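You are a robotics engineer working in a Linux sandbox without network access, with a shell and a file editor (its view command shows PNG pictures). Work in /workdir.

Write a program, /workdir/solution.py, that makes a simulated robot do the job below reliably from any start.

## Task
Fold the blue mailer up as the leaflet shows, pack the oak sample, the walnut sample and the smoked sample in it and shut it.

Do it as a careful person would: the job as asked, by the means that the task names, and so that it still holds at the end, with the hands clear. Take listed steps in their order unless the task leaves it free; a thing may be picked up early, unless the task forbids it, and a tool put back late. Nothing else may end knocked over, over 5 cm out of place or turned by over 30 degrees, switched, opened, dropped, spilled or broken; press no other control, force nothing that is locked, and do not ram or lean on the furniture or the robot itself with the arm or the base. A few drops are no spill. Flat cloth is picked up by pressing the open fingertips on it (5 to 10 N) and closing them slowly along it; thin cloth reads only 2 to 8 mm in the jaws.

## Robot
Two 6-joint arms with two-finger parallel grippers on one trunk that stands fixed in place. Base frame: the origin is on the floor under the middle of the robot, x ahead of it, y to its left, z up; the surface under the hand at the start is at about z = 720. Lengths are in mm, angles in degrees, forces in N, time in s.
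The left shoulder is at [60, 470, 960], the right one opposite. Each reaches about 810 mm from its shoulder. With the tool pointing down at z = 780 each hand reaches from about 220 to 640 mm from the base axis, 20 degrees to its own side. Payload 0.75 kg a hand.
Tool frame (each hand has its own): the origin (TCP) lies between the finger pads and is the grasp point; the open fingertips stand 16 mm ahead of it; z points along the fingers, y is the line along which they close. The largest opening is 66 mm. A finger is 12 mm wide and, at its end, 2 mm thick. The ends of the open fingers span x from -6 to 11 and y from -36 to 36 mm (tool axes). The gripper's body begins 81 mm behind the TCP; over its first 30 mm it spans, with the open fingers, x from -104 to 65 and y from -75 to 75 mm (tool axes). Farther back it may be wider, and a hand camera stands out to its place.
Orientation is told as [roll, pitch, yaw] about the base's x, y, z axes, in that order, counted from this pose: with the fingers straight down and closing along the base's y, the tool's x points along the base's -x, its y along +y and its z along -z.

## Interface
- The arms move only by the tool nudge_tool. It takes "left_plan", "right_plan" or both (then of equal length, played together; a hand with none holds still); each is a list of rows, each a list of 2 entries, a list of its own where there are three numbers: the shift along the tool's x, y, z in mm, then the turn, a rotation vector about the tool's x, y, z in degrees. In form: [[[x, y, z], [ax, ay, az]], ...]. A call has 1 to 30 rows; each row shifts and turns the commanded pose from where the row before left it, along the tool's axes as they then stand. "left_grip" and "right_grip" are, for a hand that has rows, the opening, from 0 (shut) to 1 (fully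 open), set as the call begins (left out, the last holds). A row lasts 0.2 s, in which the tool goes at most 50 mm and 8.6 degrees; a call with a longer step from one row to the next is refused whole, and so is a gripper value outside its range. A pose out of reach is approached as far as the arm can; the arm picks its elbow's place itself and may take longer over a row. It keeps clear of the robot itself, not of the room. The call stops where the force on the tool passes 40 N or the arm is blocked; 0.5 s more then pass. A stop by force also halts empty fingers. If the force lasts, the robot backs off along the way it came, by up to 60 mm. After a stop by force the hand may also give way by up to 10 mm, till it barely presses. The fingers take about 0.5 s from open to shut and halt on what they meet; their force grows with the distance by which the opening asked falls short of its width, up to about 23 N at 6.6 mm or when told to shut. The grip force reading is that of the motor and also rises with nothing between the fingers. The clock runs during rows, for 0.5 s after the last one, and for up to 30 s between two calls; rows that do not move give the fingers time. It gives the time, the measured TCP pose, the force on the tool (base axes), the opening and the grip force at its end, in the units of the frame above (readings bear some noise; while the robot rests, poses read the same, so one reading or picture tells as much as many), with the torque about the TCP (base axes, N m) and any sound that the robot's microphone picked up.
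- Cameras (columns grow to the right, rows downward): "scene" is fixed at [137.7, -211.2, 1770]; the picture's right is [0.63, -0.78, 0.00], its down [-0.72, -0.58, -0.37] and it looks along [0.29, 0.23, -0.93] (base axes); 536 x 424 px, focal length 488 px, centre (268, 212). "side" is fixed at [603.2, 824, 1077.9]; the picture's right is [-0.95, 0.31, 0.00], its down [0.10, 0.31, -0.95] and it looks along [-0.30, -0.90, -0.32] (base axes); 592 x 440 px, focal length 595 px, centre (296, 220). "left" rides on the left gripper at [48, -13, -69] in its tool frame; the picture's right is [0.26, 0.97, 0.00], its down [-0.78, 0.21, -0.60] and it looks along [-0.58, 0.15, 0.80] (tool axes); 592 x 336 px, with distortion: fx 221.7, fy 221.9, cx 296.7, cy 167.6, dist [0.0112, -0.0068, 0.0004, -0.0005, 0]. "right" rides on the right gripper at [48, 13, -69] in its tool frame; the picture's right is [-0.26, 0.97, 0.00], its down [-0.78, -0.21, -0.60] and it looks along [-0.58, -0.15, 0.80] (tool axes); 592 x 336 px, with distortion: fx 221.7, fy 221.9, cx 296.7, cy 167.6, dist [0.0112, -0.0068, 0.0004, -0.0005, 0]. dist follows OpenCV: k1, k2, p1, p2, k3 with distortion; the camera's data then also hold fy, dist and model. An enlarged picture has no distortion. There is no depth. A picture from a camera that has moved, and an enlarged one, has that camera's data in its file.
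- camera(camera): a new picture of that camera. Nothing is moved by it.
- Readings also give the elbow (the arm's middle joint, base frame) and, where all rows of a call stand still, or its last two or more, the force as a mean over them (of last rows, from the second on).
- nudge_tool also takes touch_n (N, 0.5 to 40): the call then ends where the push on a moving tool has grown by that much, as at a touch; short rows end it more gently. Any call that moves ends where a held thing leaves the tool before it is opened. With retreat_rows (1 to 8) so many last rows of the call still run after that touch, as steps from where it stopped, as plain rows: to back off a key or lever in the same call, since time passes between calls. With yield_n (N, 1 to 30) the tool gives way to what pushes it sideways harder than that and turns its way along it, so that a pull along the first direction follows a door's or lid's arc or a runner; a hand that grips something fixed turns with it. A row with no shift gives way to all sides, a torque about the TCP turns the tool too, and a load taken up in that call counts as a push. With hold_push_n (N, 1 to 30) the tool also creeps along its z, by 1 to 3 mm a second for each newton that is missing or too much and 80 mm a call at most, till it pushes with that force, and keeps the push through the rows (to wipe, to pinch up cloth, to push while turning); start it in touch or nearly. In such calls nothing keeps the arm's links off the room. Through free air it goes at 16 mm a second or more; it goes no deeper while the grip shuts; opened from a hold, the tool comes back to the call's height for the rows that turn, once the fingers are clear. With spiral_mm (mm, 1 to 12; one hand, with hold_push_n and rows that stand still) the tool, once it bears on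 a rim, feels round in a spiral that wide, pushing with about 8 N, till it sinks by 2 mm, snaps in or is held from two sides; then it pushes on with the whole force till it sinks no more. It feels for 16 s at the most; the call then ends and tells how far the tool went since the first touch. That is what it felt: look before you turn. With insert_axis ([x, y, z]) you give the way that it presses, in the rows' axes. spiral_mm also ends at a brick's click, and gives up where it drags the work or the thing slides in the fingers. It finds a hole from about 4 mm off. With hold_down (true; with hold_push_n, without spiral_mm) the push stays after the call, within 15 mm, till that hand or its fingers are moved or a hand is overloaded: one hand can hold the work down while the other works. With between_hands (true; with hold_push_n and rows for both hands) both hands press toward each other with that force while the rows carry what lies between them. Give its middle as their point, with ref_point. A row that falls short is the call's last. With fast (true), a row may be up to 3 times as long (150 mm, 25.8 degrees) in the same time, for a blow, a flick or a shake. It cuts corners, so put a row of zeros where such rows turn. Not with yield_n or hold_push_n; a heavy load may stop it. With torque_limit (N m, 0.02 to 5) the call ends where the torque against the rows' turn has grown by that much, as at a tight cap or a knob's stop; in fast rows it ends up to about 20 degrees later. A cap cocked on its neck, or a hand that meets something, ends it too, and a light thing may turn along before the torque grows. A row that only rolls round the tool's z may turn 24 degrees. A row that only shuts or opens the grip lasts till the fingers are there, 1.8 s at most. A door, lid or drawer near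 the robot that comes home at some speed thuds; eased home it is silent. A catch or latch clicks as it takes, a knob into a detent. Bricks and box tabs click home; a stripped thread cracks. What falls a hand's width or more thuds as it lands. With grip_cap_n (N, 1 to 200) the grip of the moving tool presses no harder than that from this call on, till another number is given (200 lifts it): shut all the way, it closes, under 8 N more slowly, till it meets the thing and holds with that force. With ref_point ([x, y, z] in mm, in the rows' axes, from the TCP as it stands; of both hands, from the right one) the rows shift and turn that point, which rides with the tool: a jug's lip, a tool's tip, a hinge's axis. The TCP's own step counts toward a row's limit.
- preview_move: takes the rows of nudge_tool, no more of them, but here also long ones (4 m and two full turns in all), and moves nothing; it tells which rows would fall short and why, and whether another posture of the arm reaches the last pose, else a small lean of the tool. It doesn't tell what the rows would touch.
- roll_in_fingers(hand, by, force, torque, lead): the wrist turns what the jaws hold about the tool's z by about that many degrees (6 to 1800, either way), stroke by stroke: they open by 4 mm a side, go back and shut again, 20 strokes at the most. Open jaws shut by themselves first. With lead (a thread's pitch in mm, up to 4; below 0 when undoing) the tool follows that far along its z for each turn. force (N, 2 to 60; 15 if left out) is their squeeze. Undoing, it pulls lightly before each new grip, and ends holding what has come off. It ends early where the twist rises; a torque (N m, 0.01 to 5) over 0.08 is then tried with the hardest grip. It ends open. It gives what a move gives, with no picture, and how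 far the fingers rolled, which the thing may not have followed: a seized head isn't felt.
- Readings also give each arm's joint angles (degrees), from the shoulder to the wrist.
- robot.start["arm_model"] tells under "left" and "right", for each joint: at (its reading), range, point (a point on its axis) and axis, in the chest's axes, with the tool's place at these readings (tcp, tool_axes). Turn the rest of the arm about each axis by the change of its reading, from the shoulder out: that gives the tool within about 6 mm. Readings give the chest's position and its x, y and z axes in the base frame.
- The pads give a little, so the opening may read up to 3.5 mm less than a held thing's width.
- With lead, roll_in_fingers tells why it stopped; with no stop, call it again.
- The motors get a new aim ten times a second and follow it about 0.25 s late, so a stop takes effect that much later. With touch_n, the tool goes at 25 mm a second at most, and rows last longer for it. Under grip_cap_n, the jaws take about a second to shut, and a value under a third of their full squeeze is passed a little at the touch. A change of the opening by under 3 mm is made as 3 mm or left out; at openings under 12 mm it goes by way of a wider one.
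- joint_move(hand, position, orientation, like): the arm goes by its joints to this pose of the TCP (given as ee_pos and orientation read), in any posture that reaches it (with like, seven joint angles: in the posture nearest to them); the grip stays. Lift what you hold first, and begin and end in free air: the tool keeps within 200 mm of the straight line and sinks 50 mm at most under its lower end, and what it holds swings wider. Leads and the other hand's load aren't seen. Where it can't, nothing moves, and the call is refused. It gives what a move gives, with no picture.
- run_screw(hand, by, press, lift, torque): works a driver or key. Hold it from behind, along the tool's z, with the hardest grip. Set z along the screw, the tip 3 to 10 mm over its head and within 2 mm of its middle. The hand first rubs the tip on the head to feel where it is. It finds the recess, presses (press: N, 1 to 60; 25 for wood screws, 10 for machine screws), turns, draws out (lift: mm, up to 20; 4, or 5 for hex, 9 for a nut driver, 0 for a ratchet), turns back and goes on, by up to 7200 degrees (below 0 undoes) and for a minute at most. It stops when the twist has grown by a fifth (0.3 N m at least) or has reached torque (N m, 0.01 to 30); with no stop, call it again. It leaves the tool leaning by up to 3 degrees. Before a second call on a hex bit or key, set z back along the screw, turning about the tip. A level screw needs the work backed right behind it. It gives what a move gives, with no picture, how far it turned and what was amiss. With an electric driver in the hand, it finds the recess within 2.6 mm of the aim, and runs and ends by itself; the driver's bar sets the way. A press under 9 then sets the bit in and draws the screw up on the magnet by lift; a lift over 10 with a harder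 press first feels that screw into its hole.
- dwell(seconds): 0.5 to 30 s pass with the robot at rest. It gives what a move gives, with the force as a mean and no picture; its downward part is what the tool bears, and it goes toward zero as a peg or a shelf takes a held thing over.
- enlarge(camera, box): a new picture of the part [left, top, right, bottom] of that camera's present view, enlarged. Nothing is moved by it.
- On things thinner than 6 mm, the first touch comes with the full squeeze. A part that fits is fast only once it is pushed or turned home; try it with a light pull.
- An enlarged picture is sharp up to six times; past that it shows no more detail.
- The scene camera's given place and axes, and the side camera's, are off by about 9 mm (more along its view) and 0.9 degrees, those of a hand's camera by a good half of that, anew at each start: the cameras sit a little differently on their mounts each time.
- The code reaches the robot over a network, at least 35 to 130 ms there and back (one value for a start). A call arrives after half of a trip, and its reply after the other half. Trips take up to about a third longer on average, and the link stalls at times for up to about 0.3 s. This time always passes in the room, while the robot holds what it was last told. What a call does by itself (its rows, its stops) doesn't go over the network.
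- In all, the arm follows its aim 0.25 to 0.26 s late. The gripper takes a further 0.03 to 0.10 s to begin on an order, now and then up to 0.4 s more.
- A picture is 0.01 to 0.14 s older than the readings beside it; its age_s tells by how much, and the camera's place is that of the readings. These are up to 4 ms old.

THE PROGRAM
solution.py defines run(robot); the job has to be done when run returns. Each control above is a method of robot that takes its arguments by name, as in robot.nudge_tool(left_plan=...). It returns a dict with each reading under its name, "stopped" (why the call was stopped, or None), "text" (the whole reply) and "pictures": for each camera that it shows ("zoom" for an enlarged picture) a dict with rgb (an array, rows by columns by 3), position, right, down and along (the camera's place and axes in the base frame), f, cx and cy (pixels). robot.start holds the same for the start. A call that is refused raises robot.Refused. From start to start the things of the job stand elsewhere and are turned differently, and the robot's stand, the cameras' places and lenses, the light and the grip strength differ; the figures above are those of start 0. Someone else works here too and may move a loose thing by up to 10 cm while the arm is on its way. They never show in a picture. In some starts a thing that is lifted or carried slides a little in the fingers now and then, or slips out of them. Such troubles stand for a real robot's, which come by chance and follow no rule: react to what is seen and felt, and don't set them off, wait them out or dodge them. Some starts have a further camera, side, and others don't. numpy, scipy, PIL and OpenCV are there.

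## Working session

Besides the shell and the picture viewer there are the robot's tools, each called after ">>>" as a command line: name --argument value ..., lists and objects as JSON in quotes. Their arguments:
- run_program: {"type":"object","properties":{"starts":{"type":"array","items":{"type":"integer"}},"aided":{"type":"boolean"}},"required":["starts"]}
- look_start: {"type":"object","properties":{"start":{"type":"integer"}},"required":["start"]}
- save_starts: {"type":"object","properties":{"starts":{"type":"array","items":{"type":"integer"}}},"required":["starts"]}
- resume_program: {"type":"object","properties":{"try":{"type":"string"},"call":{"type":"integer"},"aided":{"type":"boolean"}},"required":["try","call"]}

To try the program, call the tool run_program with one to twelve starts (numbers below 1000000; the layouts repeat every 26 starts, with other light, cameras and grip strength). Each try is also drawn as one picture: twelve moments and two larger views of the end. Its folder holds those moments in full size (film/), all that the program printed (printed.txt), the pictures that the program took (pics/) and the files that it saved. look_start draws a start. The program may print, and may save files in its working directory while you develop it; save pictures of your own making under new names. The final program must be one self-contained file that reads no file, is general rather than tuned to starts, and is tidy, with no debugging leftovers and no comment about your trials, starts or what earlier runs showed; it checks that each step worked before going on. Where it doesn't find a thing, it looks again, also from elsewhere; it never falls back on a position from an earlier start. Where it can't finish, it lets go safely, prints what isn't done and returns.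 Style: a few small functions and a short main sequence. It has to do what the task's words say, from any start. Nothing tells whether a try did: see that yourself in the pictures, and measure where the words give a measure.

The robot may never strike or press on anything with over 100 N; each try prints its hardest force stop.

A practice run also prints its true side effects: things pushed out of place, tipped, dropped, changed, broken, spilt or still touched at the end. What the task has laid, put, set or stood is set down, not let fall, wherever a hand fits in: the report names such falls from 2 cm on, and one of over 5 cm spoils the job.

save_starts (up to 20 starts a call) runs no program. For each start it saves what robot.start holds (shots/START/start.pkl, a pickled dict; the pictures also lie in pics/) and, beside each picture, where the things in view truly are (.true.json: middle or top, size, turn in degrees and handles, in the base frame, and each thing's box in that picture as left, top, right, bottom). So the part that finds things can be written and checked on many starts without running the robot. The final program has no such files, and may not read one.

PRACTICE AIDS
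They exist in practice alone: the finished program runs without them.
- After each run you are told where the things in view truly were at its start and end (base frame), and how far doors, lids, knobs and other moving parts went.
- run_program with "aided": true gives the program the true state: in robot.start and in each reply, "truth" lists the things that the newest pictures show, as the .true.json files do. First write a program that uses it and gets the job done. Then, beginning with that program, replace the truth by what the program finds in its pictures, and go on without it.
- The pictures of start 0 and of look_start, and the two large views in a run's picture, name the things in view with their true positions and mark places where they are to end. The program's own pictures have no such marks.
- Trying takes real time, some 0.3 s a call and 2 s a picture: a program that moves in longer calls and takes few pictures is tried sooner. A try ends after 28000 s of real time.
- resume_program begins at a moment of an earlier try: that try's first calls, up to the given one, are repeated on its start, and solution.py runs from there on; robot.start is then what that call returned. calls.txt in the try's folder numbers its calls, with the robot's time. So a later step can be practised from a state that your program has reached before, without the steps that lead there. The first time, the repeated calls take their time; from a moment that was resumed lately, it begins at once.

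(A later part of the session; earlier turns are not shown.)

```bash
cd /workdir; cat dev/common.py dev/e23.py
```

```text
def park(rig):
    rig.move({n:flat_pose(340,0,-90)@for_hand(n,aimed((300,0,230),twist=-45)) for n in HANDS},speed=40)
def calib(rig,eyes):
    park(rig)
    v=eyes.view('scene'); eyes.mailer,score=find_blank(v)
    for name in HANDS:
        arm=rig.arms[name]; first=True
        for p in (aimed((60,10,130),twist=-45),aimed((40,10,55),twist=-45),aimed((100,30,70),twist=0),aimed((110,30,70),30,0,0),aimed((150,20,70),45,0,0),aimed((110,30,80),30,0,-60),aimed((80,30,90),20,60,-80),aimed((60,0,70),twist=-90)):
            rig.move({name:eyes.mailer.place@for_hand(name,p)},speed=30); rig.settle(name)
            if not first and name not in eyes.tips_seen: eyes.tips_seen[name]=eyes.find_fingertips(name)
            ok=eyes.sight(name,(15,4) if first else (5,2)); r=eyes.calibrate(); first=False
            if not ok: say('sight failed')
        park(rig)
    v=eyes.view('scene'); say('scene cam',locate_camera(v,eyes.mailer,eyes.mailer.place[:3,3],(15,1.5))); eyes.scene=v.camera
def checkpoint(rig,eyes,name):
    st=dict(arms={n:a.__dict__ for n,a in rig.arms.items()},eyes={k:v for k,v in eyes.__dict__.items() if k not in('rig','mailer')},mailer=eyes.mailer.__dict__,pics=rig.pics,start=rig.start0,extra={k:v for k,v in rig.__dict__.items() if k not in('robot','arms','pics','start0')})
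    st['calls']=rig.robot.calls; pickle.dump(st,open('ck_%s.pkl'%(name or rig.robot.calls),'wb'))
    if name: say('CHECKPOINT',name,'call',rig.robot.calls)
def begin(robot,ck=None,calls=None):
    spy=Spy(robot)
    if ck is None:
        rig=Rig(spy); rig.pics=robot.start['pictures']; rig.start0=robot.start; rig.base=0; return rig,Eyes(rig)
    st=pickle.load(open(ck,'rb')); spy.start=st['start']; rig=Rig(spy); eyes=Eyes(rig); rig.__dict__.update(st['extra']); rig.pics=st['pics']; rig.start0=st['start']
    for n,a in rig.arms.items(): a.__dict__.update(st['arms'][n])
    eyes.__dict__.update(st['eyes']); eyes.mailer=Mailer(None); eyes.mailer.__dict__.update(st['mailer']); spy.calls=calls or st.get('calls',0)
    return rig,eyes
def err(rig,eyes,n):
    a=rig.arms[n]; I=inverse(eyes.mailer.place); say('   ',n,'at',(I@a.tip())[:3,3],'err',(I@a.tip())[:3,3]-(I@a.aim())[:3,3],'F',I[:3,:3]@a.force)
class X:
    """experiment helper; poses/forces are given as for the right hand in the mailer frame"""
    def __init__(s,rig,eyes): s.rig=rig; s.eyes=eyes
    def go(s,speed=15,F={},grips=None,**p):
        P=s.eyes.mailer.place
        s.rig.move({n:[P@for_hand(n,x) for x in (v if isinstance(v,list) else [v])] for n,v in p.items()},speed,grips,{n:(np.reshape(f,(-1,3))*(HANDS[n],1,1))@P[:3,:3].T for n,f in F.items()})
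    def at(s,n): return for_hand(n,inverse(s.eyes.mailer.place)@s.rig.arms[n].tip())
    def err(s,*ns):
        for n in ns: err(s.rig,s.eyes,n)
    def shot(s,t,half=170,at=(0,0,50),cams=('side','scene')): snap(s.rig,s.eyes.mailer,t,half,cams,at); checkpoint(s.rig,s.eyes,None)
def cs(a): return np.cos(np.radians(a)),np.sin(np.radians(a))
def hold(x,n,u,v,force=18,lean=30,twist=0,w=0):
    x.go(30,**{n:[aimed((u,v,90),lean,0,twist),aimed((u,v,14),lean,0,twist)]},grips={n:w}); x.rig.settle(n)
    x.go(3,**{n:aimed((u,v,2+6*np.sin(np.radians(lean))),lean,0,twist)})
    x.rig.press(n,np.array((0,0,-force)))
def press(x,n,F): x.rig.press(n,x.eyes.mailer.place[:3,:3]@(np.array(F,float)*(HANDS[n],1,1)))

def catch(x,n,panel,point,out,twist,lean,tilt,tops,push=7,lift=3,off=4,cams=('side',),at=(60,100,30),half=170):
    rig=x.rig; o=heading(out); P=np.array([*point,0.3]); w=66
    f=lambda p: finger(p,out,twist,lean,tilt,w)
    tipnow=lambda: carry(x.at(n),inverse(f((0,0,0)))[:3,3])
    x.go(30,**{n:[f(P+off*o+(0,0,60)),f(P+off*o+(0,0,8))]},grips={n:w}); rig.settle(n,within=0.8)
    x.go(3,**{n:f(P+off*o)}); say('landed',tipnow()-P)
    x.go(1,**{n:f(P)},F={n:-push*o}); d=tipnow()-P; say('butted',d,d@o); x.err('left','right')
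    a0=0
    for top in tops:
        A=np.linspace(a0,top,6)[1:]; a0=top
        x.go(4,**{n:[f(swung(panel,P,a)) for a in A]},F={n:[swung(panel,P-push*o+(0,0,lift*min(a/10,1)),a)-swung(panel,P,a) for a in A]}); x.err(n); x.shot('lift%d'%top,half,at,cams)
    return f,P
def retruth(x):
    """dev only: take the mailer's change of place from the truth"""
    rig=x.rig; rig.picture('side'); now=rig.robot.place()
    if not hasattr(rig,'tfix'): rig.tfix=rig.place0@inverse(flat_pose(312,-28,-84))
    x.eyes.mailer.place=rig.tfix@now
def drag(x,n,to,force=6):
    rig=x.rig; a=rig.arms[n]; P=x.eyes.mailer.place; T=to@inverse(P)@a.aim(); d=unit(T[:3,3]-a.aim()[:3,3])
    rig.press(n,np.array((0,0,-force)))
    rig.move({n:[between(a.aim(),T,0.1),T]},8,pushes={n:(0,0,-force)+0.5*force*d}); rig.press(n,np.array((0,0,-force)))
    retruth(x); say('dragged',x.eyes.mailer.place[:3,3],yaw_of(x.eyes.mailer.place))
def unhold(x,n,up=80):
    x.rig.press(n,np.zeros(3)); x.rig.move({n:pose((0,0,up))@x.rig.arms[n].aim()},20)
def safe(fn):
    def run(robot):
        try: fn(robot)
        except Trouble as e: say('TROUBLE',str(e)[:200]); print('TROUBLE',str(e)[:100])
    return run
def ang(x,tag=''):
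    x.rig.picture('side'); r=x.rig.robot; say('#%d'%r.calls,tag,r.angles(),[r.truth['blue mailer'][k] for k in('centre','yaw','tilt')] if 'blue mailer' in r.fresh else ''); checkpoint(x.rig,x.eyes,None)
def earpose(panel,e,m,s=38,r=22,lean=45):
    sv=1 if 'back' in panel else -1
    F=m.bent({panel:e}).frames()[panel]; p=carry(inverse(m.place)@F,(85+s,sv*(51.5+r),-5))
    y=np.interp(e,(0,150),(5,-30) if sv>0 else (-10,10))
    return aimed(p,lean,y,y), (inverse(m.place)@F)[:3,2]
def sweep(x,n,g,F,a0,a1,speed=10,step=12):
    A=np.linspace(a0,a1,int(abs(a1-a0)/step)+2)[1:]
    x.go(speed,**{n:[g(a) for a in A]},F={n:[F(a) if F else (0,0,0) for a in A]})
def hold2(x,n,p,force,w,z0=100):
    up=lambda z: pose((0,0,z))@p
    x.go(30,**{n:[up(z0),up(9)]},grips={n:w}); x.rig.settle(n); x.go(3,**{n:p}); press(x,n,(0,0,-force)); retruth(x)
def ear(x,n,which,r=16):
    m=x.eyes.mailer; panel='right %s ear'%which; g=lambda e: earpose(panel,e,m,r=r)[0]; F=lambda e: 1.5*earpose(panel,e,m)[1]
    x.go(30,**{n:[aimed((200,0,100),45),pose((60,0,15))@g(-50)]},grips={n:0}); x.go(10,**{n:g(-50)})
    sweep(x,n,g,F,-50,153,6); x.rig.robot.dwell(seconds=5); ang(x,'held')
    sweep(x,n,g,None,153,70); x.go(15,**{n:pose((70,0,20))@g(70)}); ang(x,'rel')

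def holdin(x,n,u=18,v=-8,force=15,w=0):
    p=aimed((u,v,4.5),18,-30,-180); x.go(30,**{n:[aimed((170,-20,130),18,-25,-90),pose((0,0,100))@p]},grips={n:w}); hold2(x,n,p,force,w)
def tap(x,n,sv):
    g=lambda u,v: aimed((u,sv*v,42),52)
    x.go(20,**{n:[g(140,20),g(140,95),g(70,92)]},grips={n:0}); x.go(6,**{n:g(70,59)},F={n:(0,-sv*1.5,0)}); ang(x,'tapped')
    x.go(10,**{n:[g(70,85),g(140,85)]},F={n:(0,0,0)}); ang(x,'rel')
def raise_side(x,n,v=-17):
    rig=x.rig; x.go(30,**{n:aimed((220,v,100),15,0,-90)})
    f,P=catch(x,n,'right outer',(215,v),0,-90,15,0,(30,),push=5,lift=1.5,cams=())
    x.go(5,**{n:[f(swung('right outer',P,a)) for a in(20,12)]},F={n:[(-3,0,0),(0,0,0)]})
    x.go(5,**{n:[f(swung('right outer',P+(12,0,0),a)) for a in(12,1)]}); ang(x,'rel')
    g=lambda a: finger(swung('right outer',P+(-5-min(a,60)/5,0,-1),a),0,-90,15+a/6,a/5,66)
    x.go(4,**{n:g(1)}); sweep(x,n,g,lambda a:(-1.5*cs(a)[1],0,1.2*cs(a)[0]),1,92); rig.robot.dwell(seconds=4); x.shot('up',130,(70,0,60))
    sweep(x,n,g,None,92,42); x.go(20,**{n:pose((30,0,60))@g(42)}); ang(x,'rel')
def roll_side(x,n,v=-8):
    rig=x.rig
    g=lambda u,z,lean,w: finger((u,v,z),180,-90,-lean,20,w)
    pl=lambda a: swung('right outer',(190,v,-4),a)[::2]
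    x.go(20,**{n:[g(230,140,20,50),g(225,65,25,50)]},grips={n:50})
    x.go(8,**{n:[g(*pl(a),30,50) for a in(32,50,65,80,90)]},F={n:(-1,0,0)})
    arc=lambda p,d=38: (85-d*cs(p)[1]+4*cs(p)[0],63+d*cs(p)[0]+4*cs(p)[1])
    x.go(6,**{n:[g(*arc(p),30,50) for p in(15,30,45)]},F={n:(-2,0,-1)}); x.shot('p45',110,(70,0,60))
    x.go(6,**{n:[g(*arc(p),30,50) for p in(60,75,90,100)]},F={n:(-1,0,-3)}); x.shot('p100',110,(70,0,60))
    o='left' if n=='right' else 'right'; unhold(x,o,10); x.go(20,**{o:[pose((20,0,80))@x.at(o),pose((150,0,110))@x.at(o)]}); x.shot('free',110,(70,0,60))
    x.go(4,**{n:[g(43,48,15,50),g(42,35,0,50)]},F={n:(0,0,-3)}); x.shot('p120',110,(70,0,60))
    for w,z in((38,26),(26,20),(14,18)):
        x.go(4,**{n:g(91-w,z,0,w)},F={n:(0,0,-1)},grips={n:w}); rig.grip({n:w},2); x.err(n); x.shot('w%d'%w,110,(70,0,60),('side',))
    x.go(4,**{n:g(85,18,0,0)},F={n:(0,0,0)},grips={n:0}); rig.grip({n:0},5); say('width',rig.arms[n].width); x.shot('shut',110,(70,0,60),('side',))
    rig.grip({n:30},3); x.go(10,**{n:g(70,90,0,30)}); x.shot('done',110,(70,0,60))
def ear2(x,n,which,r=16,s=32,top=153,hold=5):
    m=x.eyes.mailer; panel='right %s ear'%which; sv=1 if which=='back' else -1
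    def g(e):
        F=inverse(m.place)@m.bent({panel:e}).frames()[panel]; y=np.interp(e,(-30,60,150),(5,-22,-35)) if sv>0 else np.interp(e,(0,150),(-10,2))
        return aimed(carry(F,(85+s,sv*(51.5+r),-5)),45,y,y)
    F=lambda e: 1.5*earpose(panel,e,m)[1]
    x.go(30,**{n:[aimed((200,0,100),45),pose((60,0,15))@g(-50)]},grips={n:0}); x.go(10,**{n:g(-50)})
    sweep(x,n,g,F,-50,top,6); x.rig.robot.dwell(seconds=hold); ang(x,'held')
    sweep(x,n,g,None,top,70); x.go(15,**{n:pose((70,0,20))@g(70)}); ang(x,'rel')
def backtap(x,n,top=98):
    b=lambda a: finger(swung('back',(95,178,-1),a),90,0,10,25,50)
    x.go(30,**{n:[aimed((220,60,150),25),pose((70,0,0))@b(60)]},grips={n:50}); x.go(10,**{n:b(60)})
    sweep(x,n,b,lambda a:(0,-1,0),60,top,6); ang(x,'tapped')
    sweep(x,n,b,None,top,74,2); x.go(20,**{n:pose((80,0,0))@b(70)}); ang(x,'rel')
def pinch_front(x,n,u=48,z=36,force=10):
    p=aimed((u,-51.5,z),18,0,-180)
    x.go(30,**{n:[aimed((190,-60,140),18,0,-90),pose((-5,0,70))@p]},grips={n:40}); x.go(10,**{n:p}); x.rig.settle(n); x.rig.grip({n:0},5); say('pinch',x.rig.arms[n].width); press(x,n,(0,0,-force))
def roll2(x,n,v=-6,tilt=-12,L=12,tw=90):
    rig=x.rig
    g=lambda u,z,lean,w: finger((u,v,z),180,tw,-lean,tilt,w)
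    x.go(25,**{n:[aimed((250,-20,150),5,0,0),g(215,140,5,60),g(205,75,L,60)]},grips={n:60})
    x.go(8,**{n:[g(*p,L,60) for p in((165,82),(140,95),(110,105),(94,103))]},F={n:(-1,0,0)}); ang(x,'upright')
    arc=lambda p,d=38: (85-d*cs(p)[1]+4*cs(p)[0],63+d*cs(p)[0]+4*cs(p)[1])
    x.go(6,**{n:[g(*arc(p),L,60) for p in(15,30,45)]},F={n:(-2,0,-1)}); x.shot('p45',110,(70,0,60),('side',))
    o='left' if n=='right' else 'right'
    x.go(6,**{n:[g(*arc(p),L,60) for p in(60,75)]},F={n:(-1,0,-3)}); ang(x,'p75')
    press(x,o,(0,0,0)); rig.grip({o:30},3); x.go(20,**{o:[pose((5,0,60))@x.at(o),pose((150,0,110))@x.at(o)]}); ang(x,'free')
    x.go(4,**{n:[g(*arc(90),L,60),g(43,48,8,60),g(42,35,0,60)]},F={n:(0,0,-3)}); x.shot('p120',110,(70,0,60))
    for w,z in((40,28),(26,24),(14,24)):
        x.go(4,**{n:g(91-w,z,0,w)},F={n:(0,0,-1)},grips={n:w}); x.err(n); ang(x,'w%d'%w)
    x.go(4,**{n:g(85,24,0,0)},F={n:(0,0,0)},grips={n:0}); rig.grip({n:0},5); say('width',rig.arms[n].width); x.shot('shut',110,(70,0,60),('side',))
    rig.grip({n:30},3); x.shot('open',110,(70,0,60))
def other(n): return 'left' if n=='right' else 'right'
def raise2(x,n,v=-12,L=35):
    rig=x.rig; o=other(n); P=np.array((215,v,0.)); held=rig.arms[o].aim()
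    def g(a,d=0):
        lean=np.interp(a,(0,90),(L,25)); h=np.interp(a,(0,30,70),(9,10,20))
        return finger(swung('right outer',P,a)+(d-h*cs(lean)[1],0,-h*cs(lean)[0]),0,-90,lean,0,66)
    press(x,o,(0,0,0)); rig.move({o:pose((0,0,16))@held},4); ang(x,'lifted')
    x.go(30,**{n:[aimed((240,-20,130),25,0,-60),pose((0,0,70))@g(5,18),pose((0,0,8))@g(5,18)]},grips={n:66}); rig.settle(n)
    x.go(4,**{n:[g(5,18),g(5,-2)]}); x.err(n); ang(x,'under')
    x.go(4,**{n:g(9,-2)},F={n:(-1,0,1)}); ang(x,'9')
    rig.move({o:held},4); press(x,o,(0,0,-10)); ang(x,'down')
    F=lambda a:(-1.5,0,1.2*cs(a)[0])
    sweep(x,n,lambda a:g(a,-2),F,9,45); ang(x,'45'); sweep(x,n,lambda a:g(a,-2),F,45,90); ang(x,'up')
    sweep(x,n,g,None,90,42); x.go(20,**{n:[pose((30,0,20))@g(42),aimed((240,-20,150),5,0,0)]}); ang(x,'rel')
def roll3(x,n,v=-6,tilt=-12,L=12,tw=90):
    rig=x.rig; o=other(n)
    g=lambda u,z,lean,w: finger((u,v,z),180,tw,-lean,tilt,w)
    x.go(25,**{n:[g(205,150,5,60),g(205,75,L,60)]},grips={n:60})
    arc=lambda p,d=38: (85-d*cs(p)[1]+4*cs(p)[0],63+d*cs(p)[0]+4*cs(p)[1])
    x.go(8,**{n:[g(*p,L,60) for p in((165,82),(140,95),(110,105),(94,103))]},F={n:(-1,0,0)})
    x.go(6,**{n:[g(*arc(p),L,60) for p in(15,30,45,60,75)]},F={n:(-1.5,0,-2)}); ang(x,'p75')
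    press(x,o,(0,0,0)); rig.grip({o:30},3); x.go(20,**{o:[pose((5,0,60))@x.at(o),pose((150,0,110))@x.at(o)]})
    x.go(4,**{n:[g(*arc(90),L,60),g(43,48,8,60),g(42,35,0,60)]},F={n:(0,0,-2)}); ang(x,'p120')
    for w in(46,34,22):
        x.go(4,**{n:g(91-w,33,0,w)},F={n:(0,0,0)},grips={n:w})
    ang(x,'w22')
    x.go(2,**{n:g(85,33,0,0)},grips={n:0}); rig.grip({n:0},3); say('width',rig.arms[n].width); ang(x,'shut')
    rig.grip({n:0},4,grip_cap_n=7); say('width',rig.arms[n].width)
    x.go(1.5,**{n:g(85,12,0,0)},F={n:(0,0,-3)}); x.err(n); ang(x,'slid')
    press(x,n,(0,0,0)); rig.grip({n:40},3,grip_cap_n=200); x.go(10,**{n:g(62,85,0,40)}); x.shot('open',110,(0,0,60))
def squeeze(x,n,v=-6,tilt=-12,z=14):
    rig=x.rig; g=lambda u,z,lean,w: finger((u,v,z),180,90,-lean,tilt,w)
    for w,h in((48,36),(38,27),(28,19),(20,z)):
        x.go(4,**{n:g(90-w,h,0,w)},F={n:(0,0,0)},grips={n:w}); ang(x,'w%d'%w)
    x.go(2,**{n:g(85,z,0,0)},grips={n:0}); rig.grip({n:0},3); say('width',rig.arms[n].width); x.err(n); ang(x,'shut')
    rig.grip({n:0},4,grip_cap_n=7); say('width',rig.arms[n].width)
    x.go(1,**{n:g(85,4,0,0)},F={n:(0,0,-8)}); x.err(n); ang(x,'slid')
    press(x,n,(0,0,0)); rig.grip({n:62},4,grip_cap_n=200); x.go(10,**{n:[g(40,z,0,62),g(40,85,0,62)]}); x.shot('open',110,(0,0,60))
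def track_to(rig,n,path,q6=None):
    a=rig.arms[n]; j=a.goal; last=a.aim()
    for T in path:
        for s in np.linspace(0,1,12)[1:]:
            j=a.joints_for(between(last,T,s),j)
            if j is None or j[4]<8: return None
        last=T
    return j
def jgo(rig,goals,step=5,grips=None):
    """joint-space move"""
    N=int(np.ceil(max(np.abs((j-rig.arms[n].goal)/(0.8,0.8,1,1.4,1.4,1.6)).max() for n,j in goals.items())/step*1.6))+1
    rig.send({n:[rig.arms[n].row_to(q,np.zeros(3)) for q in np.linspace(rig.arms[n].goal,j,N+1)[1:]] for n,j in goals.items()},grips or {})
def best_joints(a,T,q6s=(-130,-45,45,130)):
    out=[]
    for q6 in q6s:
        j=np.array([np.degrees(np.arctan2(T[1,3]-a.points[0][1],T[0,3]-a.points[0][0]))*-HANDS[a.name]*-1,25,80,0,70,q6]); j[0]=a.rest[0]
        j=a.joints_for(T,j)
        if j is not None and j[4]>8 and abs(j[5])<168: out.append(j)
    return out[0] if out else None
def pack(x,name,level,truth=None):
    rig=x.rig; t=truth or rig.robot.truth[name+' sample']; n='left' if t['centre'][1]>0 else 'right'; a=rig.arms[n]
    G=for_hand(n,aimed((0,-2,5),18,-90,90)); opts=[]
    for yaw in(t['yaw']-90,t['yaw']+90):
        P=getattr(rig,'tfix',np.eye(4))@flat_pose(*t['centre'][:2],yaw)@G; j=best_joints(a,P)
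        if j is not None: opts.append((j[2],P))
    P=max(opts,key=lambda o:o[0])[1]; up=lambda T,z: pose((0,0,z))@T
    jgo(rig,{n:best_joints(a,up(P,110))},grips={n:62}); rig.move({n:up(P,25)},20); rig.settle(n); rig.move({n:P},6); rig.grip({n:0},5); say(name,'width',a.width)
    rig.move({n:up(P,100)},15)
    Q=x.eyes.mailer.place@pose((0,2.5,3+16*level))@G
    jgo(rig,{n:best_joints(a,x.eyes.mailer.place@pose((230*HANDS[n],-10,100))@G)}); rig.move({n:up(Q,90-16*level)},25); rig.move({n:up(Q,5)},10); rig.settle(n); rig.move({n:up(Q,-1)},2); x.err(n)
    rig.grip({n:48},4); rig.move({n:up(Q,100-16*level)},15); ang(x,'placed'); say(rig.robot.truth.get(name+' sample'))
    x.go(30,**{n:aimed((250,-10,120),18,-90,90)})
def tuckpose(tau,d=36,u=54,lam=0,lean=80):
    """side pinch on the tuck; closing axis = tuck normal"""
    F=Mailer(np.eye(4),{'back':90,'lid':lam,'tuck':tau}).frames()['tuck']
    R=np.column_stack([(0,1,0),(0,0,-1),(-1,0,0)])
    return F@pose((u,212+d,1.5),R)
def bend_tuck(x,n='right',top=120):
    rig=x.rig; a=rig.arms[n]; P=x.eyes.mailer.place
    j=a.joints_for(P@for_hand(n,pose((110,0,30))@tuckpose(0)),np.array([28,38,105,115,73,35.]))
    x.go(30,**{n:aimed((260,0,190),15,0,0)}); jgo(rig,{n:j},grips={n:44})
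    x.go(15,**{n:[pose((70,0,8))@tuckpose(0),tuckpose(0)]}); rig.settle(n); rig.grip({n:0},5); say('width',a.width); x.shot('tuck0',150,(0,20,120))
    sweep(x,n,tuckpose,None,0,top,10); rig.robot.dwell(seconds=5); x.shot('tuck120',150,(0,20,120))
    sweep(x,n,tuckpose,None,top,72,10); rig.grip({n:20},4); x.go(15,**{n:[pose((40,0,0))@tuckpose(72),pose((130,0,30))@tuckpose(72)]}); x.shot('tuckrel',150,(0,20,120))
    jgo(rig,{n:best_joints(a,P@for_hand(n,aimed((260,0,170),25,0,0)))})
def pinch2(x,n,u=20,z=47,lean=8,force=8):
    p=aimed((u,-51.5,z),lean,0,-180)
    jto(x,n,aimed((220,-60,110),15,0,-180)); x.go(30,**{n:[aimed((110,-65,90),12,0,-180),pose((0,-3,35))@p]},grips={n:24}); x.go(10,**{n:p}); x.rig.settle(n); x.rig.grip({n:0},5); say('pinch',x.rig.arms[n].width); press(x,n,(0,0,-force))
def unpinch(x,n):
    press(x,n,(0,0,0)); x.rig.grip({n:20},3); x.go(20,**{n:[pose((0,-4,35))@x.at(n),aimed((110,-70,90),12,0,-180),aimed((220,-60,110),15,0,-180)]})
def wing(x,n,top=153,s=36,a=58):
    m=x.eyes.mailer
    def g(e):
        F=inverse(m.place)@m.bent({'right wing':e}).frames()['right wing']; y=np.interp(e,(-30,60,150),(15,0,-20))
        return aimed(carry(F,(77+s,112.4+a,-5)),65,y,y)
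    F=lambda e: 1.5*(inverse(m.place)@m.bent({'right wing':e}).frames()['right wing'])[:3,2]
    jto(x,n,pose((110,0,10))@g(-40),0); x.go(10,**{n:g(-40)})
    sweep(x,n,g,F,-40,top,6); x.rig.robot.dwell(seconds=5); x.shot('held',130,(0,20,100),('scene',))
    sweep(x,n,g,None,top,70); x.go(15,**{n:pose((80,0,0))@g(70)}); ang(x,'rel')
def vee(lam,tau,tilt,w=None,d=25,e=25,lean=None,on='both'):
    F=Mailer(np.eye(4),{'back':90,'lid':lam,'tuck':tau}).frames(); A=carry(F['tuck'],(15,212+d,0)); B=carry(F['lid'],(15,212-e,0))
    if lean is None: lean=np.degrees(np.arctan2(B[2]-A[2],B[1]-A[1]))
    if on=='tuck': return finger(A,-90,0,lean,tilt,w)
    if on=='lid': return finger(B,90,0,-lean,tilt,w)
    w=np.linalg.norm(A-B); return finger(A,-90,0,lean,tilt,w),w
def close_lid(x,n='right',t0=72):
    rig=x.rig
    g=lambda lam: vee(lam,t0+min(max(lam,0),10)*0.6,np.interp(lam,(0,50),(25,12)),56,lean=0,on='tuck')
    jto(x,n,aimed((220,20,200),25,0,0)); x.go(30,**{n:[pose((0,0,30))@g(0)]},grips={n:56}); rig.settle(n)
    x.go(4,**{n:g(0)}); sweep(x,n,g,None,0,25,5); x.shot('l25',130,(0,0,80)); sweep(x,n,g,None,25,48,5); x.shot('l48',130,(0,0,80))
    for lam,tau,tilt in((49,80,12),(50,92,10),(50,105,8),(50,118,6)):
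        p,w=vee(lam,tau,tilt); x.go(3,**{n:p},grips={n:w}); rig.grip({n:w},1); x.err(n); ang(x,'w%.0f'%w)
    x.shot('squeezed',130,(0,0,80))
    x.go(2,**{n:[vee(l,118,4)[0] for l in(55,60)]}); x.shot('entered',130,(0,0,80))
    lean=29; p=lambda lam,w: vee(lam,100,np.interp(lam,(60,90),(4,12)),w,lean=np.interp(lam,(60,90),(lean,5)),on='lid')
    x.go(3,**{n:p(61,36)},grips={n:36}); rig.grip({n:36},1); ang(x,'w36')
    x.go(3,**{n:p(64,48)},grips={n:48}); ang(x,'w48')
    x.go(3,**{n:[p(l,48) for l in(70,80,90)]},F={n:(0,0,-3)}); x.err(n); ang(x,'90'); press(x,n,(0,0,-10)); rig.robot.dwell(seconds=5); x.shot('pressed',130,(0,0,80))
    press(x,n,(0,0,0)); x.go(3,**{n:pose((0,0,20))@p(90,48)}); x.go(20,**{n:[pose((0,0,70))@p(90,48),aimed((250,0,150),15,0,0)]}); x.shot('off',130,(0,0,60)); rig.robot.dwell(seconds=10); ang(x,'later')
def jto(x,n,p,w=None): x.rig.travel({n:x.eyes.mailer.place@for_hand(n,p)},None if w is None else {n:w})
@safe
def run(robot):
    rig,eyes=begin(robot,'/workdir/runs/037_start25/ck_476.pkl'); x=X(rig,eyes); retruth(x)
    bend_tuck(x,top=140); retruth(x); eyes.mailer.folds.update(tuck=72)
    pinch2(x,'left',force=0); a=rig.arms['left']; to=flat_pose(370,0,-90)
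    rig.move({'left':to@inverse(eyes.mailer.place)@a.aim()},5); eyes.mailer.place=to; press(x,'left',(0,0,-8)); retruth(x)
    wing(x,'right'); eyes.mailer.folds['right wing']=90
    unpinch(x,'left'); retruth(x); pinch2(x,'right'); retruth(x); wing(x,'left'); eyes.mailer.folds['left wing']=90
    x.go(30,left=aimed((260,-20,130),30,0,0)); unpinch(x,'right'); retruth(x); x.shot('wings',130,(0,0,80))
    eyes.mailer.folds.update(dict.fromkeys(['back','tuck','left wing','right wing'],0))
    close_lid(x)
```

```bash
cd /workdir; cat src/d_vision.py src/e_eyes.py src/f_moves.py
```

```text
# ---------------------------------------------------------------- seeing

def block(xs, ys, zs):
    return np.array([(x, y, z) for x in xs for y in ys for z in zs], float)


BEAM = block((0, 182), (-560, 560), (820, 880))


def hand_hulls(width):
    """Convex parts of a hand, from its fingertips: the two fingers first."""
    fingers = [np.vstack([block((-6, 6), (0, 2), (0,)), block((-24, 25), (0, 27), (-50,)),
                          block((-30, 32), (3, 32), (-62, -97))]) * (1, side, 1) + (0, side * width / 2, 0)
               for side in (-1, 1)]
    return fingers + [block((-27, 27), (-75, 75), (-97, -122)), block((-30, 25), (-25, 25), (-122, -200)),
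                      block((-108, -30), (-24, 24), (-105, -165)), block((27, 63), (-25, 25), (-72, -115))]


def arm_hulls(arm):
    """Convex parts of a whole arm in the base frame."""
    points = arm.chain(arm.joints + arm.offset)[1]
    links = [np.vstack([points[a] + block(*[(-size, size)] * 3), points[b] + block(*[(-size, size)] * 3)])
             for a, b, size in ((1, 2, 70), (2, 3, 40), (3, 4, 32))]
    return [carry(arm.tip(), hull) for hull in hand_hulls(arm.width)] + links


class View:
    """A picture without distortion, with the true place of its camera and a mask of what the robot hides."""

    def __init__(self, picture, camera, hulls=(), margin=4):
        self.focal = np.array([picture["f"], picture.get("fy", picture["f"])])
        self.centre = np.array([picture["cx"], picture["cy"]]) - 0.5
        self.camera = camera
        rgb = picture["rgb"]
        if "dist" in picture:
            matrix = np.array([[self.focal[0], 0, self.centre[0]], [0, self.focal[1], self.centre[1]], [0, 0, 1]])
            rgb = cv2.undistort(rgb, matrix, np.array(picture["dist"]))
        self.rgb = rgb.astype(np.float32)
        self.blue = self.rgb[..., 2] - self.rgb[..., 0]
        self.hidden = np.zeros(self.blue.shape, np.uint8)
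        for hull in hulls:
            self.hide(hull)
        self.hidden = cv2.dilate(self.hidden, np.ones((2 * margin + 1,) * 2, np.uint8))

    def hide(self, hull):
        shares = np.linspace(0, 1, 12)[:, None, None, None]
        points = (hull[:, None] * shares + hull * (1 - shares)).reshape(-1, 3)
        points = points[carry(inverse(self.camera), points)[:, 2] > 8]
        if len(points) > 2:
            cv2.fillConvexPoly(self.hidden, cv2.convexHull(self.pixels(points).astype(np.int32)), 1)

    def pixels(self, points, camera=None):
        local = carry(inverse(self.camera if camera is None else camera), points)
        return self.centre + self.focal * local[..., :2] / np.maximum(local[..., 2:], 1)

    def sample(self, image, pixels, outside=0):
        pixels = pixels.astype(np.float32)
        return cv2.remap(image, pixels[..., 0], pixels[..., 1], cv2.INTER_LINEAR, borderValue=(outside,) * 4)

    def blueness(self):
        """From 0 for grey things to 1 for the card, whatever the light's colour."""
        ratio = cv2.GaussianBlur(self.blue / (self.rgb[..., 2] + self.rgb[..., 0] + 40), (0, 0), 0.7)
        grey = np.clip(np.percentile(ratio, 25), -0.08, 0.08)
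        return np.clip((ratio - grey - 0.05) / 0.08, 0, 1)


class Edges:
    """Points of the mailer's outline that a view should show, matched to the edges of the blue in it."""

    def __init__(self, view, mailer, reach):
        self.view, eye = view, view.camera[:3, 3]
        self.flat, points, normals = {}, [], []
        for name, frame in mailer.frames().items():
            face = CARD if carry(inverse(frame), eye)[2] > CARD / 2 else 0
            self.flat[name] = RIMS[name][:, :3] + (0, 0, face)
            points.append(carry(frame, self.flat[name]))
            normals.append(RIMS[name][:, 3:] @ frame[:3, :3].T)
        points, normals = np.vstack(points), np.vstack(normals)
        along = np.vstack([np.cross(RIMS[name][:, 3:], (0, 0, 1)) @ frame[:3, :3].T
                           for name, frame in mailer.frames().items()])
        pixels = view.pixels(points)
        way = view.pixels(points + along) - pixels
        self.normals = way[:, ::-1] * (1, -1) / (np.linalg.norm(way, axis=1, keepdims=True) + 1e-9)
        self.normals *= np.sign(((view.pixels(points + normals) - pixels) * self.normals).sum(axis=1, keepdims=True))
        depth = carry(inverse(view.camera), points)[:, 2]
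        self.scale = np.maximum(depth, 20) / view.focal[0]
        outward = (self.normals @ view.camera[:3, :2].T) * np.maximum(2 * self.scale, 4)[:, None]
        shown = ((depth > 25) & (view.sample(view.hidden, pixels[None], 1)[0] == 0)
                 & (mailer.covers(eye, points - 0.3 * normals) > 0.985) & np.isinf(mailer.covers(eye, points + outward)))
        offsets, strength = self.search(pixels, reach / self.scale)
        self.shown, self.found = shown, shown & (strength > 7)
        self.targets = pixels + offsets[:, None] * self.normals

    def search(self, pixels, reach):
        reach = np.clip(reach, 2, 60)[:, None]
        steps = np.arange(-reach.max() - 4, reach.max() + 4, 0.5)
        lines = pixels[:, None] + steps[:, None] * self.normals[:, None]
        fall = -2 * ndimage.gaussian_filter1d(self.view.sample(self.view.blue, lines, np.nan), 2.5, axis=1, order=1)
        fall = np.nan_to_num(fall) * (self.view.sample(self.view.hidden, lines, 1) == 0)
        peaks = (fall > np.roll(fall, 1, axis=1)) & (fall >= np.roll(fall, -1, axis=1)) & (np.abs(steps) <= reach)
        best = (peaks * fall * np.exp(-0.5 * (steps / reach) ** 2)).argmax(axis=1).clip(1, len(steps) - 2)
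        before, peak, after = (fall[np.arange(len(best)), best + shift] for shift in (-1, 0, 1))
        fine = np.clip((before - after) / (2 * (before - 2 * peak + after) - 1e-6), -1, 1)
        return steps[best] + 0.5 * fine, np.where((before > 0) & (after > 0) & (best > 1), 2 * peak, 0)

    def misses(self, frames, camera=None):
        """How far, in mm, each matched point lies from its edge."""
        points = np.vstack([carry(frames[name], flat) for name, flat in self.flat.items()])[self.found]
        offsets = self.view.pixels(points, camera) - self.targets[self.found]
        return (offsets * self.normals[self.found]).sum(axis=1) * self.scale[self.found]

    def agreement(self, frames):
        """The share of the outline in view that lies on an edge."""
        return (np.abs(self.misses(frames)) < np.maximum(1.5, self.scale[self.found])).sum() / max(self.shown.sum(), 1)


def robust(misses, scale):
    return misses / np.sqrt(1 + np.abs(misses) / scale + (misses / scale) ** 2 / 4) / scale


def shifted(matrix, change, pivot):
    """A pose shifted by change[:3] and turned about the pivot by change[3:]."""
    return pose(change[:3]) @ hinge(pivot, change[3:], 1) @ matrix


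def locate_camera(view, mailer, pivot, slack):
    """Move a view's camera till it sees the mailer's outline where the picture has it. Tells how well it does."""
    first, change, frames = view.camera, np.zeros(6), mailer.frames()
    prior = np.repeat(slack, 3)
    for reach in np.geomspace(3 * slack[0], 2, 7):
        edges = Edges(view, mailer, reach)
        change = least_squares(lambda x: np.r_[robust(edges.misses(frames, shifted(first, x, pivot)), reach / 4),
                                               x / prior], change, max_nfev=8).x
        view.camera = shifted(first, change, pivot)
    return edges.agreement(frames) if edges.found.sum() > 40 else 0.0


def table_map(view, image, height, step):
    """An image as seen from straight above on a level plane, and the base x, y of each of its pixels."""
    grid = np.dstack(np.meshgrid(np.arange(0, 900, step), np.arange(-700, 700, step)))
    pixels = view.pixels(np.dstack([grid, np.full(grid.shape[:2], height)]))
    return view.sample(image, pixels), view.sample(view.hidden, pixels, 1) == 0, grid


def find_blank(view, step=4.0):
    """Where the flat blank lies in a view from above, and how well the blue fits it (0 to 1)."""
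    blue, seen, grid = table_map(view, view.blueness(), TABLE + CARD, step)
    evidence = np.pad((2 * blue - 1) * seen, 75).astype(np.float32)
    best = (-np.inf,)
    for yaw in range(-180, 180, 3):
        shape = np.zeros((151, 151), np.float32)
        for *_, outline in PANELS.values():
            cv2.fillPoly(shape, [np.round(outline @ turn((0, 0, yaw))[:2, :2].T / step + 75).astype(np.int32)], 1)
        _, score, _, (column, row) = cv2.minMaxLoc(cv2.matchTemplate(evidence, shape, cv2.TM_CCORR))
        best = max(best, (score / shape.sum(), *grid[row, column], yaw))
    return Mailer(flat_pose(*best[1:])), best[0]


def finger_corners(view, arm):
    """The pixels of the open fingertips' inner corners on the camera's side, seen against the blue card."""
    blue = cv2.GaussianBlur(view.rgb[..., 2], (0, 0), 1)
    corners = []
    for side in (-1, 1):
        column, row = view.pixels(carry(arm.tip(), (6, side * arm.width / 2, 0))).astype(int)
        left, top = max(column - 75, 0), max(row - 75, 0)
        patch = blue[top:row + 75, left:column + 75].astype(np.uint8)
        labels, _ = ndimage.label(patch < cv2.threshold(patch, 0, 255, cv2.THRESH_OTSU)[0])
        rows, columns = np.nonzero(labels == np.bincount(labels.ravel(), minlength=2)[1:].argmax() + 1)
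        lead = -0.6 * side * columns - 0.8 * rows
        foremost = lead > lead.max() - 0.7
        corners.append((left + columns[foremost].mean(), top + rows[foremost].mean()))
    return np.array(corners)


# ---------------------------------------------------------------- knowing where things are

def aimed(position, lean=0.0, toward=0.0, twist=0.0):
    """A fingertip pose in the mailer's frame, for the right hand.

    Upright and untwisted, the fingers close along v with the camera on the right. The hand then leans by
    `lean` in the direction `toward` (0: right, 90: toward the lid).
    """
    axis = turn((0, 0, toward)) @ (0, 1, 0)
    return pose(position, turn(axis * lean) @ turn((0, 0, twist)) @ np.diag([1.0, -1, -1]))


def for_hand(name, matrix):
    """A right hand's pose in the mailer's frame, mirrored if it is for the left."""
    return matrix if name == "right" else np.diag([-1.0, 1, 1, 1]) @ matrix @ np.diag([1.0, -1, 1, 1])


class Eyes:
    """Calibrates the arms and cameras on the mailer, and keeps track of it."""

    def __init__(self, rig):
        self.rig = rig
        self.scene = camera_pose(rig.robot.start["pictures"]["scene"])
        self.mailer = None
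        self.sightings = []
        self.tips_seen = {}

    def view(self, camera, box=None):
        picture = self.rig.picture(camera, box)
        arms = self.rig.arms
        hulls = [BEAM] + [hull for arm in arms.values() if arm.name != camera for hull in arm_hulls(arm)]
        if camera == "scene":
            return View(picture, self.scene, hulls, margin=int(picture["f"] / 90))
        arm = arms[camera]
        return View(picture, arm.tip() @ inverse(TIP) @ arm.mount, hulls + arm_hulls(arm)[:2])

    def find_fingertips(self, name):
        """Measure where the open fingertips stand before the hand's camera."""
        arm = self.rig.arms[name]
        view = self.view(name, (166, 36, 426, 186))
        pixels = finger_corners(view, arm)
        corners = carry(TIP, [(6, side * arm.width / 2, 0) for side in (-1, 1)])
        centre = corners.mean(axis=0)

        def misses(change):
            seen = view.pixels(corners, shifted(arm.mount, change, centre))
            return np.r_[(seen - pixels).ravel(), change[:3] / 20, change[3:]]

        fit = least_squares(misses, np.zeros(6))
        if np.linalg.norm(fit.x[:3]) > 28 or np.abs(fit.fun).max() > 3:
            return False
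        arm.mount = shifted(arm.mount, fit.x, centre)
        return True

    def sight(self, name, slack):
        """Note where a hand truly stands over the mailer, for the calibration."""
        arm = self.rig.arms[name]
        view = self.view(name)
        if locate_camera(view, self.mailer, arm.tip()[:3, 3], slack) < 0.7:
            return False
        self.sightings.append((name, arm.joints.copy(), inverse(self.mailer.place) @ view.camera))
        return True

    def calibrate(self):
        """Fit the joints' offsets and the mailer's place to all sightings."""
        arms, place = self.rig.arms, self.mailer.place
        start = np.array([*place[:2, 3], yaw_of(place)])

        def misses(x):
            offsets = dict(zip(arms, x[3:].reshape(2, 6)))
            result = [(x[:3] - start) / (8, 8, 2), x[3:] / np.tile((1.5, 0.5, 0.5, 3, 3, 3), 2)]
            for name, joints, seen in self.sightings:
                model = arms[name].chain(joints + offsets[name])[0] @ TIP
                truth = flat_pose(*x[:3]) @ seen @ inverse(arms[name].mount) @ TIP
                result += [(truth[:3, 3] - model[:3, 3]) / 0.7, turn_vector(truth[:3, :3] @ model[:3, :3].T) / 0.5]
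            return np.concatenate(result)

        fit = least_squares(misses, np.r_[start, np.ravel([arm.offset for arm in arms.values()])], loss="soft_l1")
        self.mailer.place = flat_pose(*fit.x[:3])
        for arm, offset in zip(arms.values(), fit.x[3:].reshape(2, 6)):
            arm.offset = offset
        return fit.fun[15:].reshape(-1, 6)



# ---------------------------------------------------------------- working the card

def heading(angle):
    return turn((0, 0, angle))[:, 0]


def finger(point, out, twist, lean=0.0, tilt=0.0, width=0.0):
    """The right hand's pose that has the finger on the side `out` (a heading) with its tip at the point.

    The hand leans toward `out`, and tilts toward its camera.
    """
    upright = aimed((0, 0, 0), tilt, twist, twist)
    side = np.sign(upright[:3, 1] @ heading(out))
    corner = 6 * np.clip(tilt / 10, -1, 1)
    return pose(point, turn(heading(out + 90) * lean)) @ upright @ pose((-corner, -side * width / 2, 0))


def swung(panel, point, angle):
    """Where a point of the flat blank gets to when the panel's crease alone is folded."""
    _, pivot, way, _ = PANELS[panel]
    return carry(hinge(pivot, (way[1], -way[0], 0), angle), point)
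```

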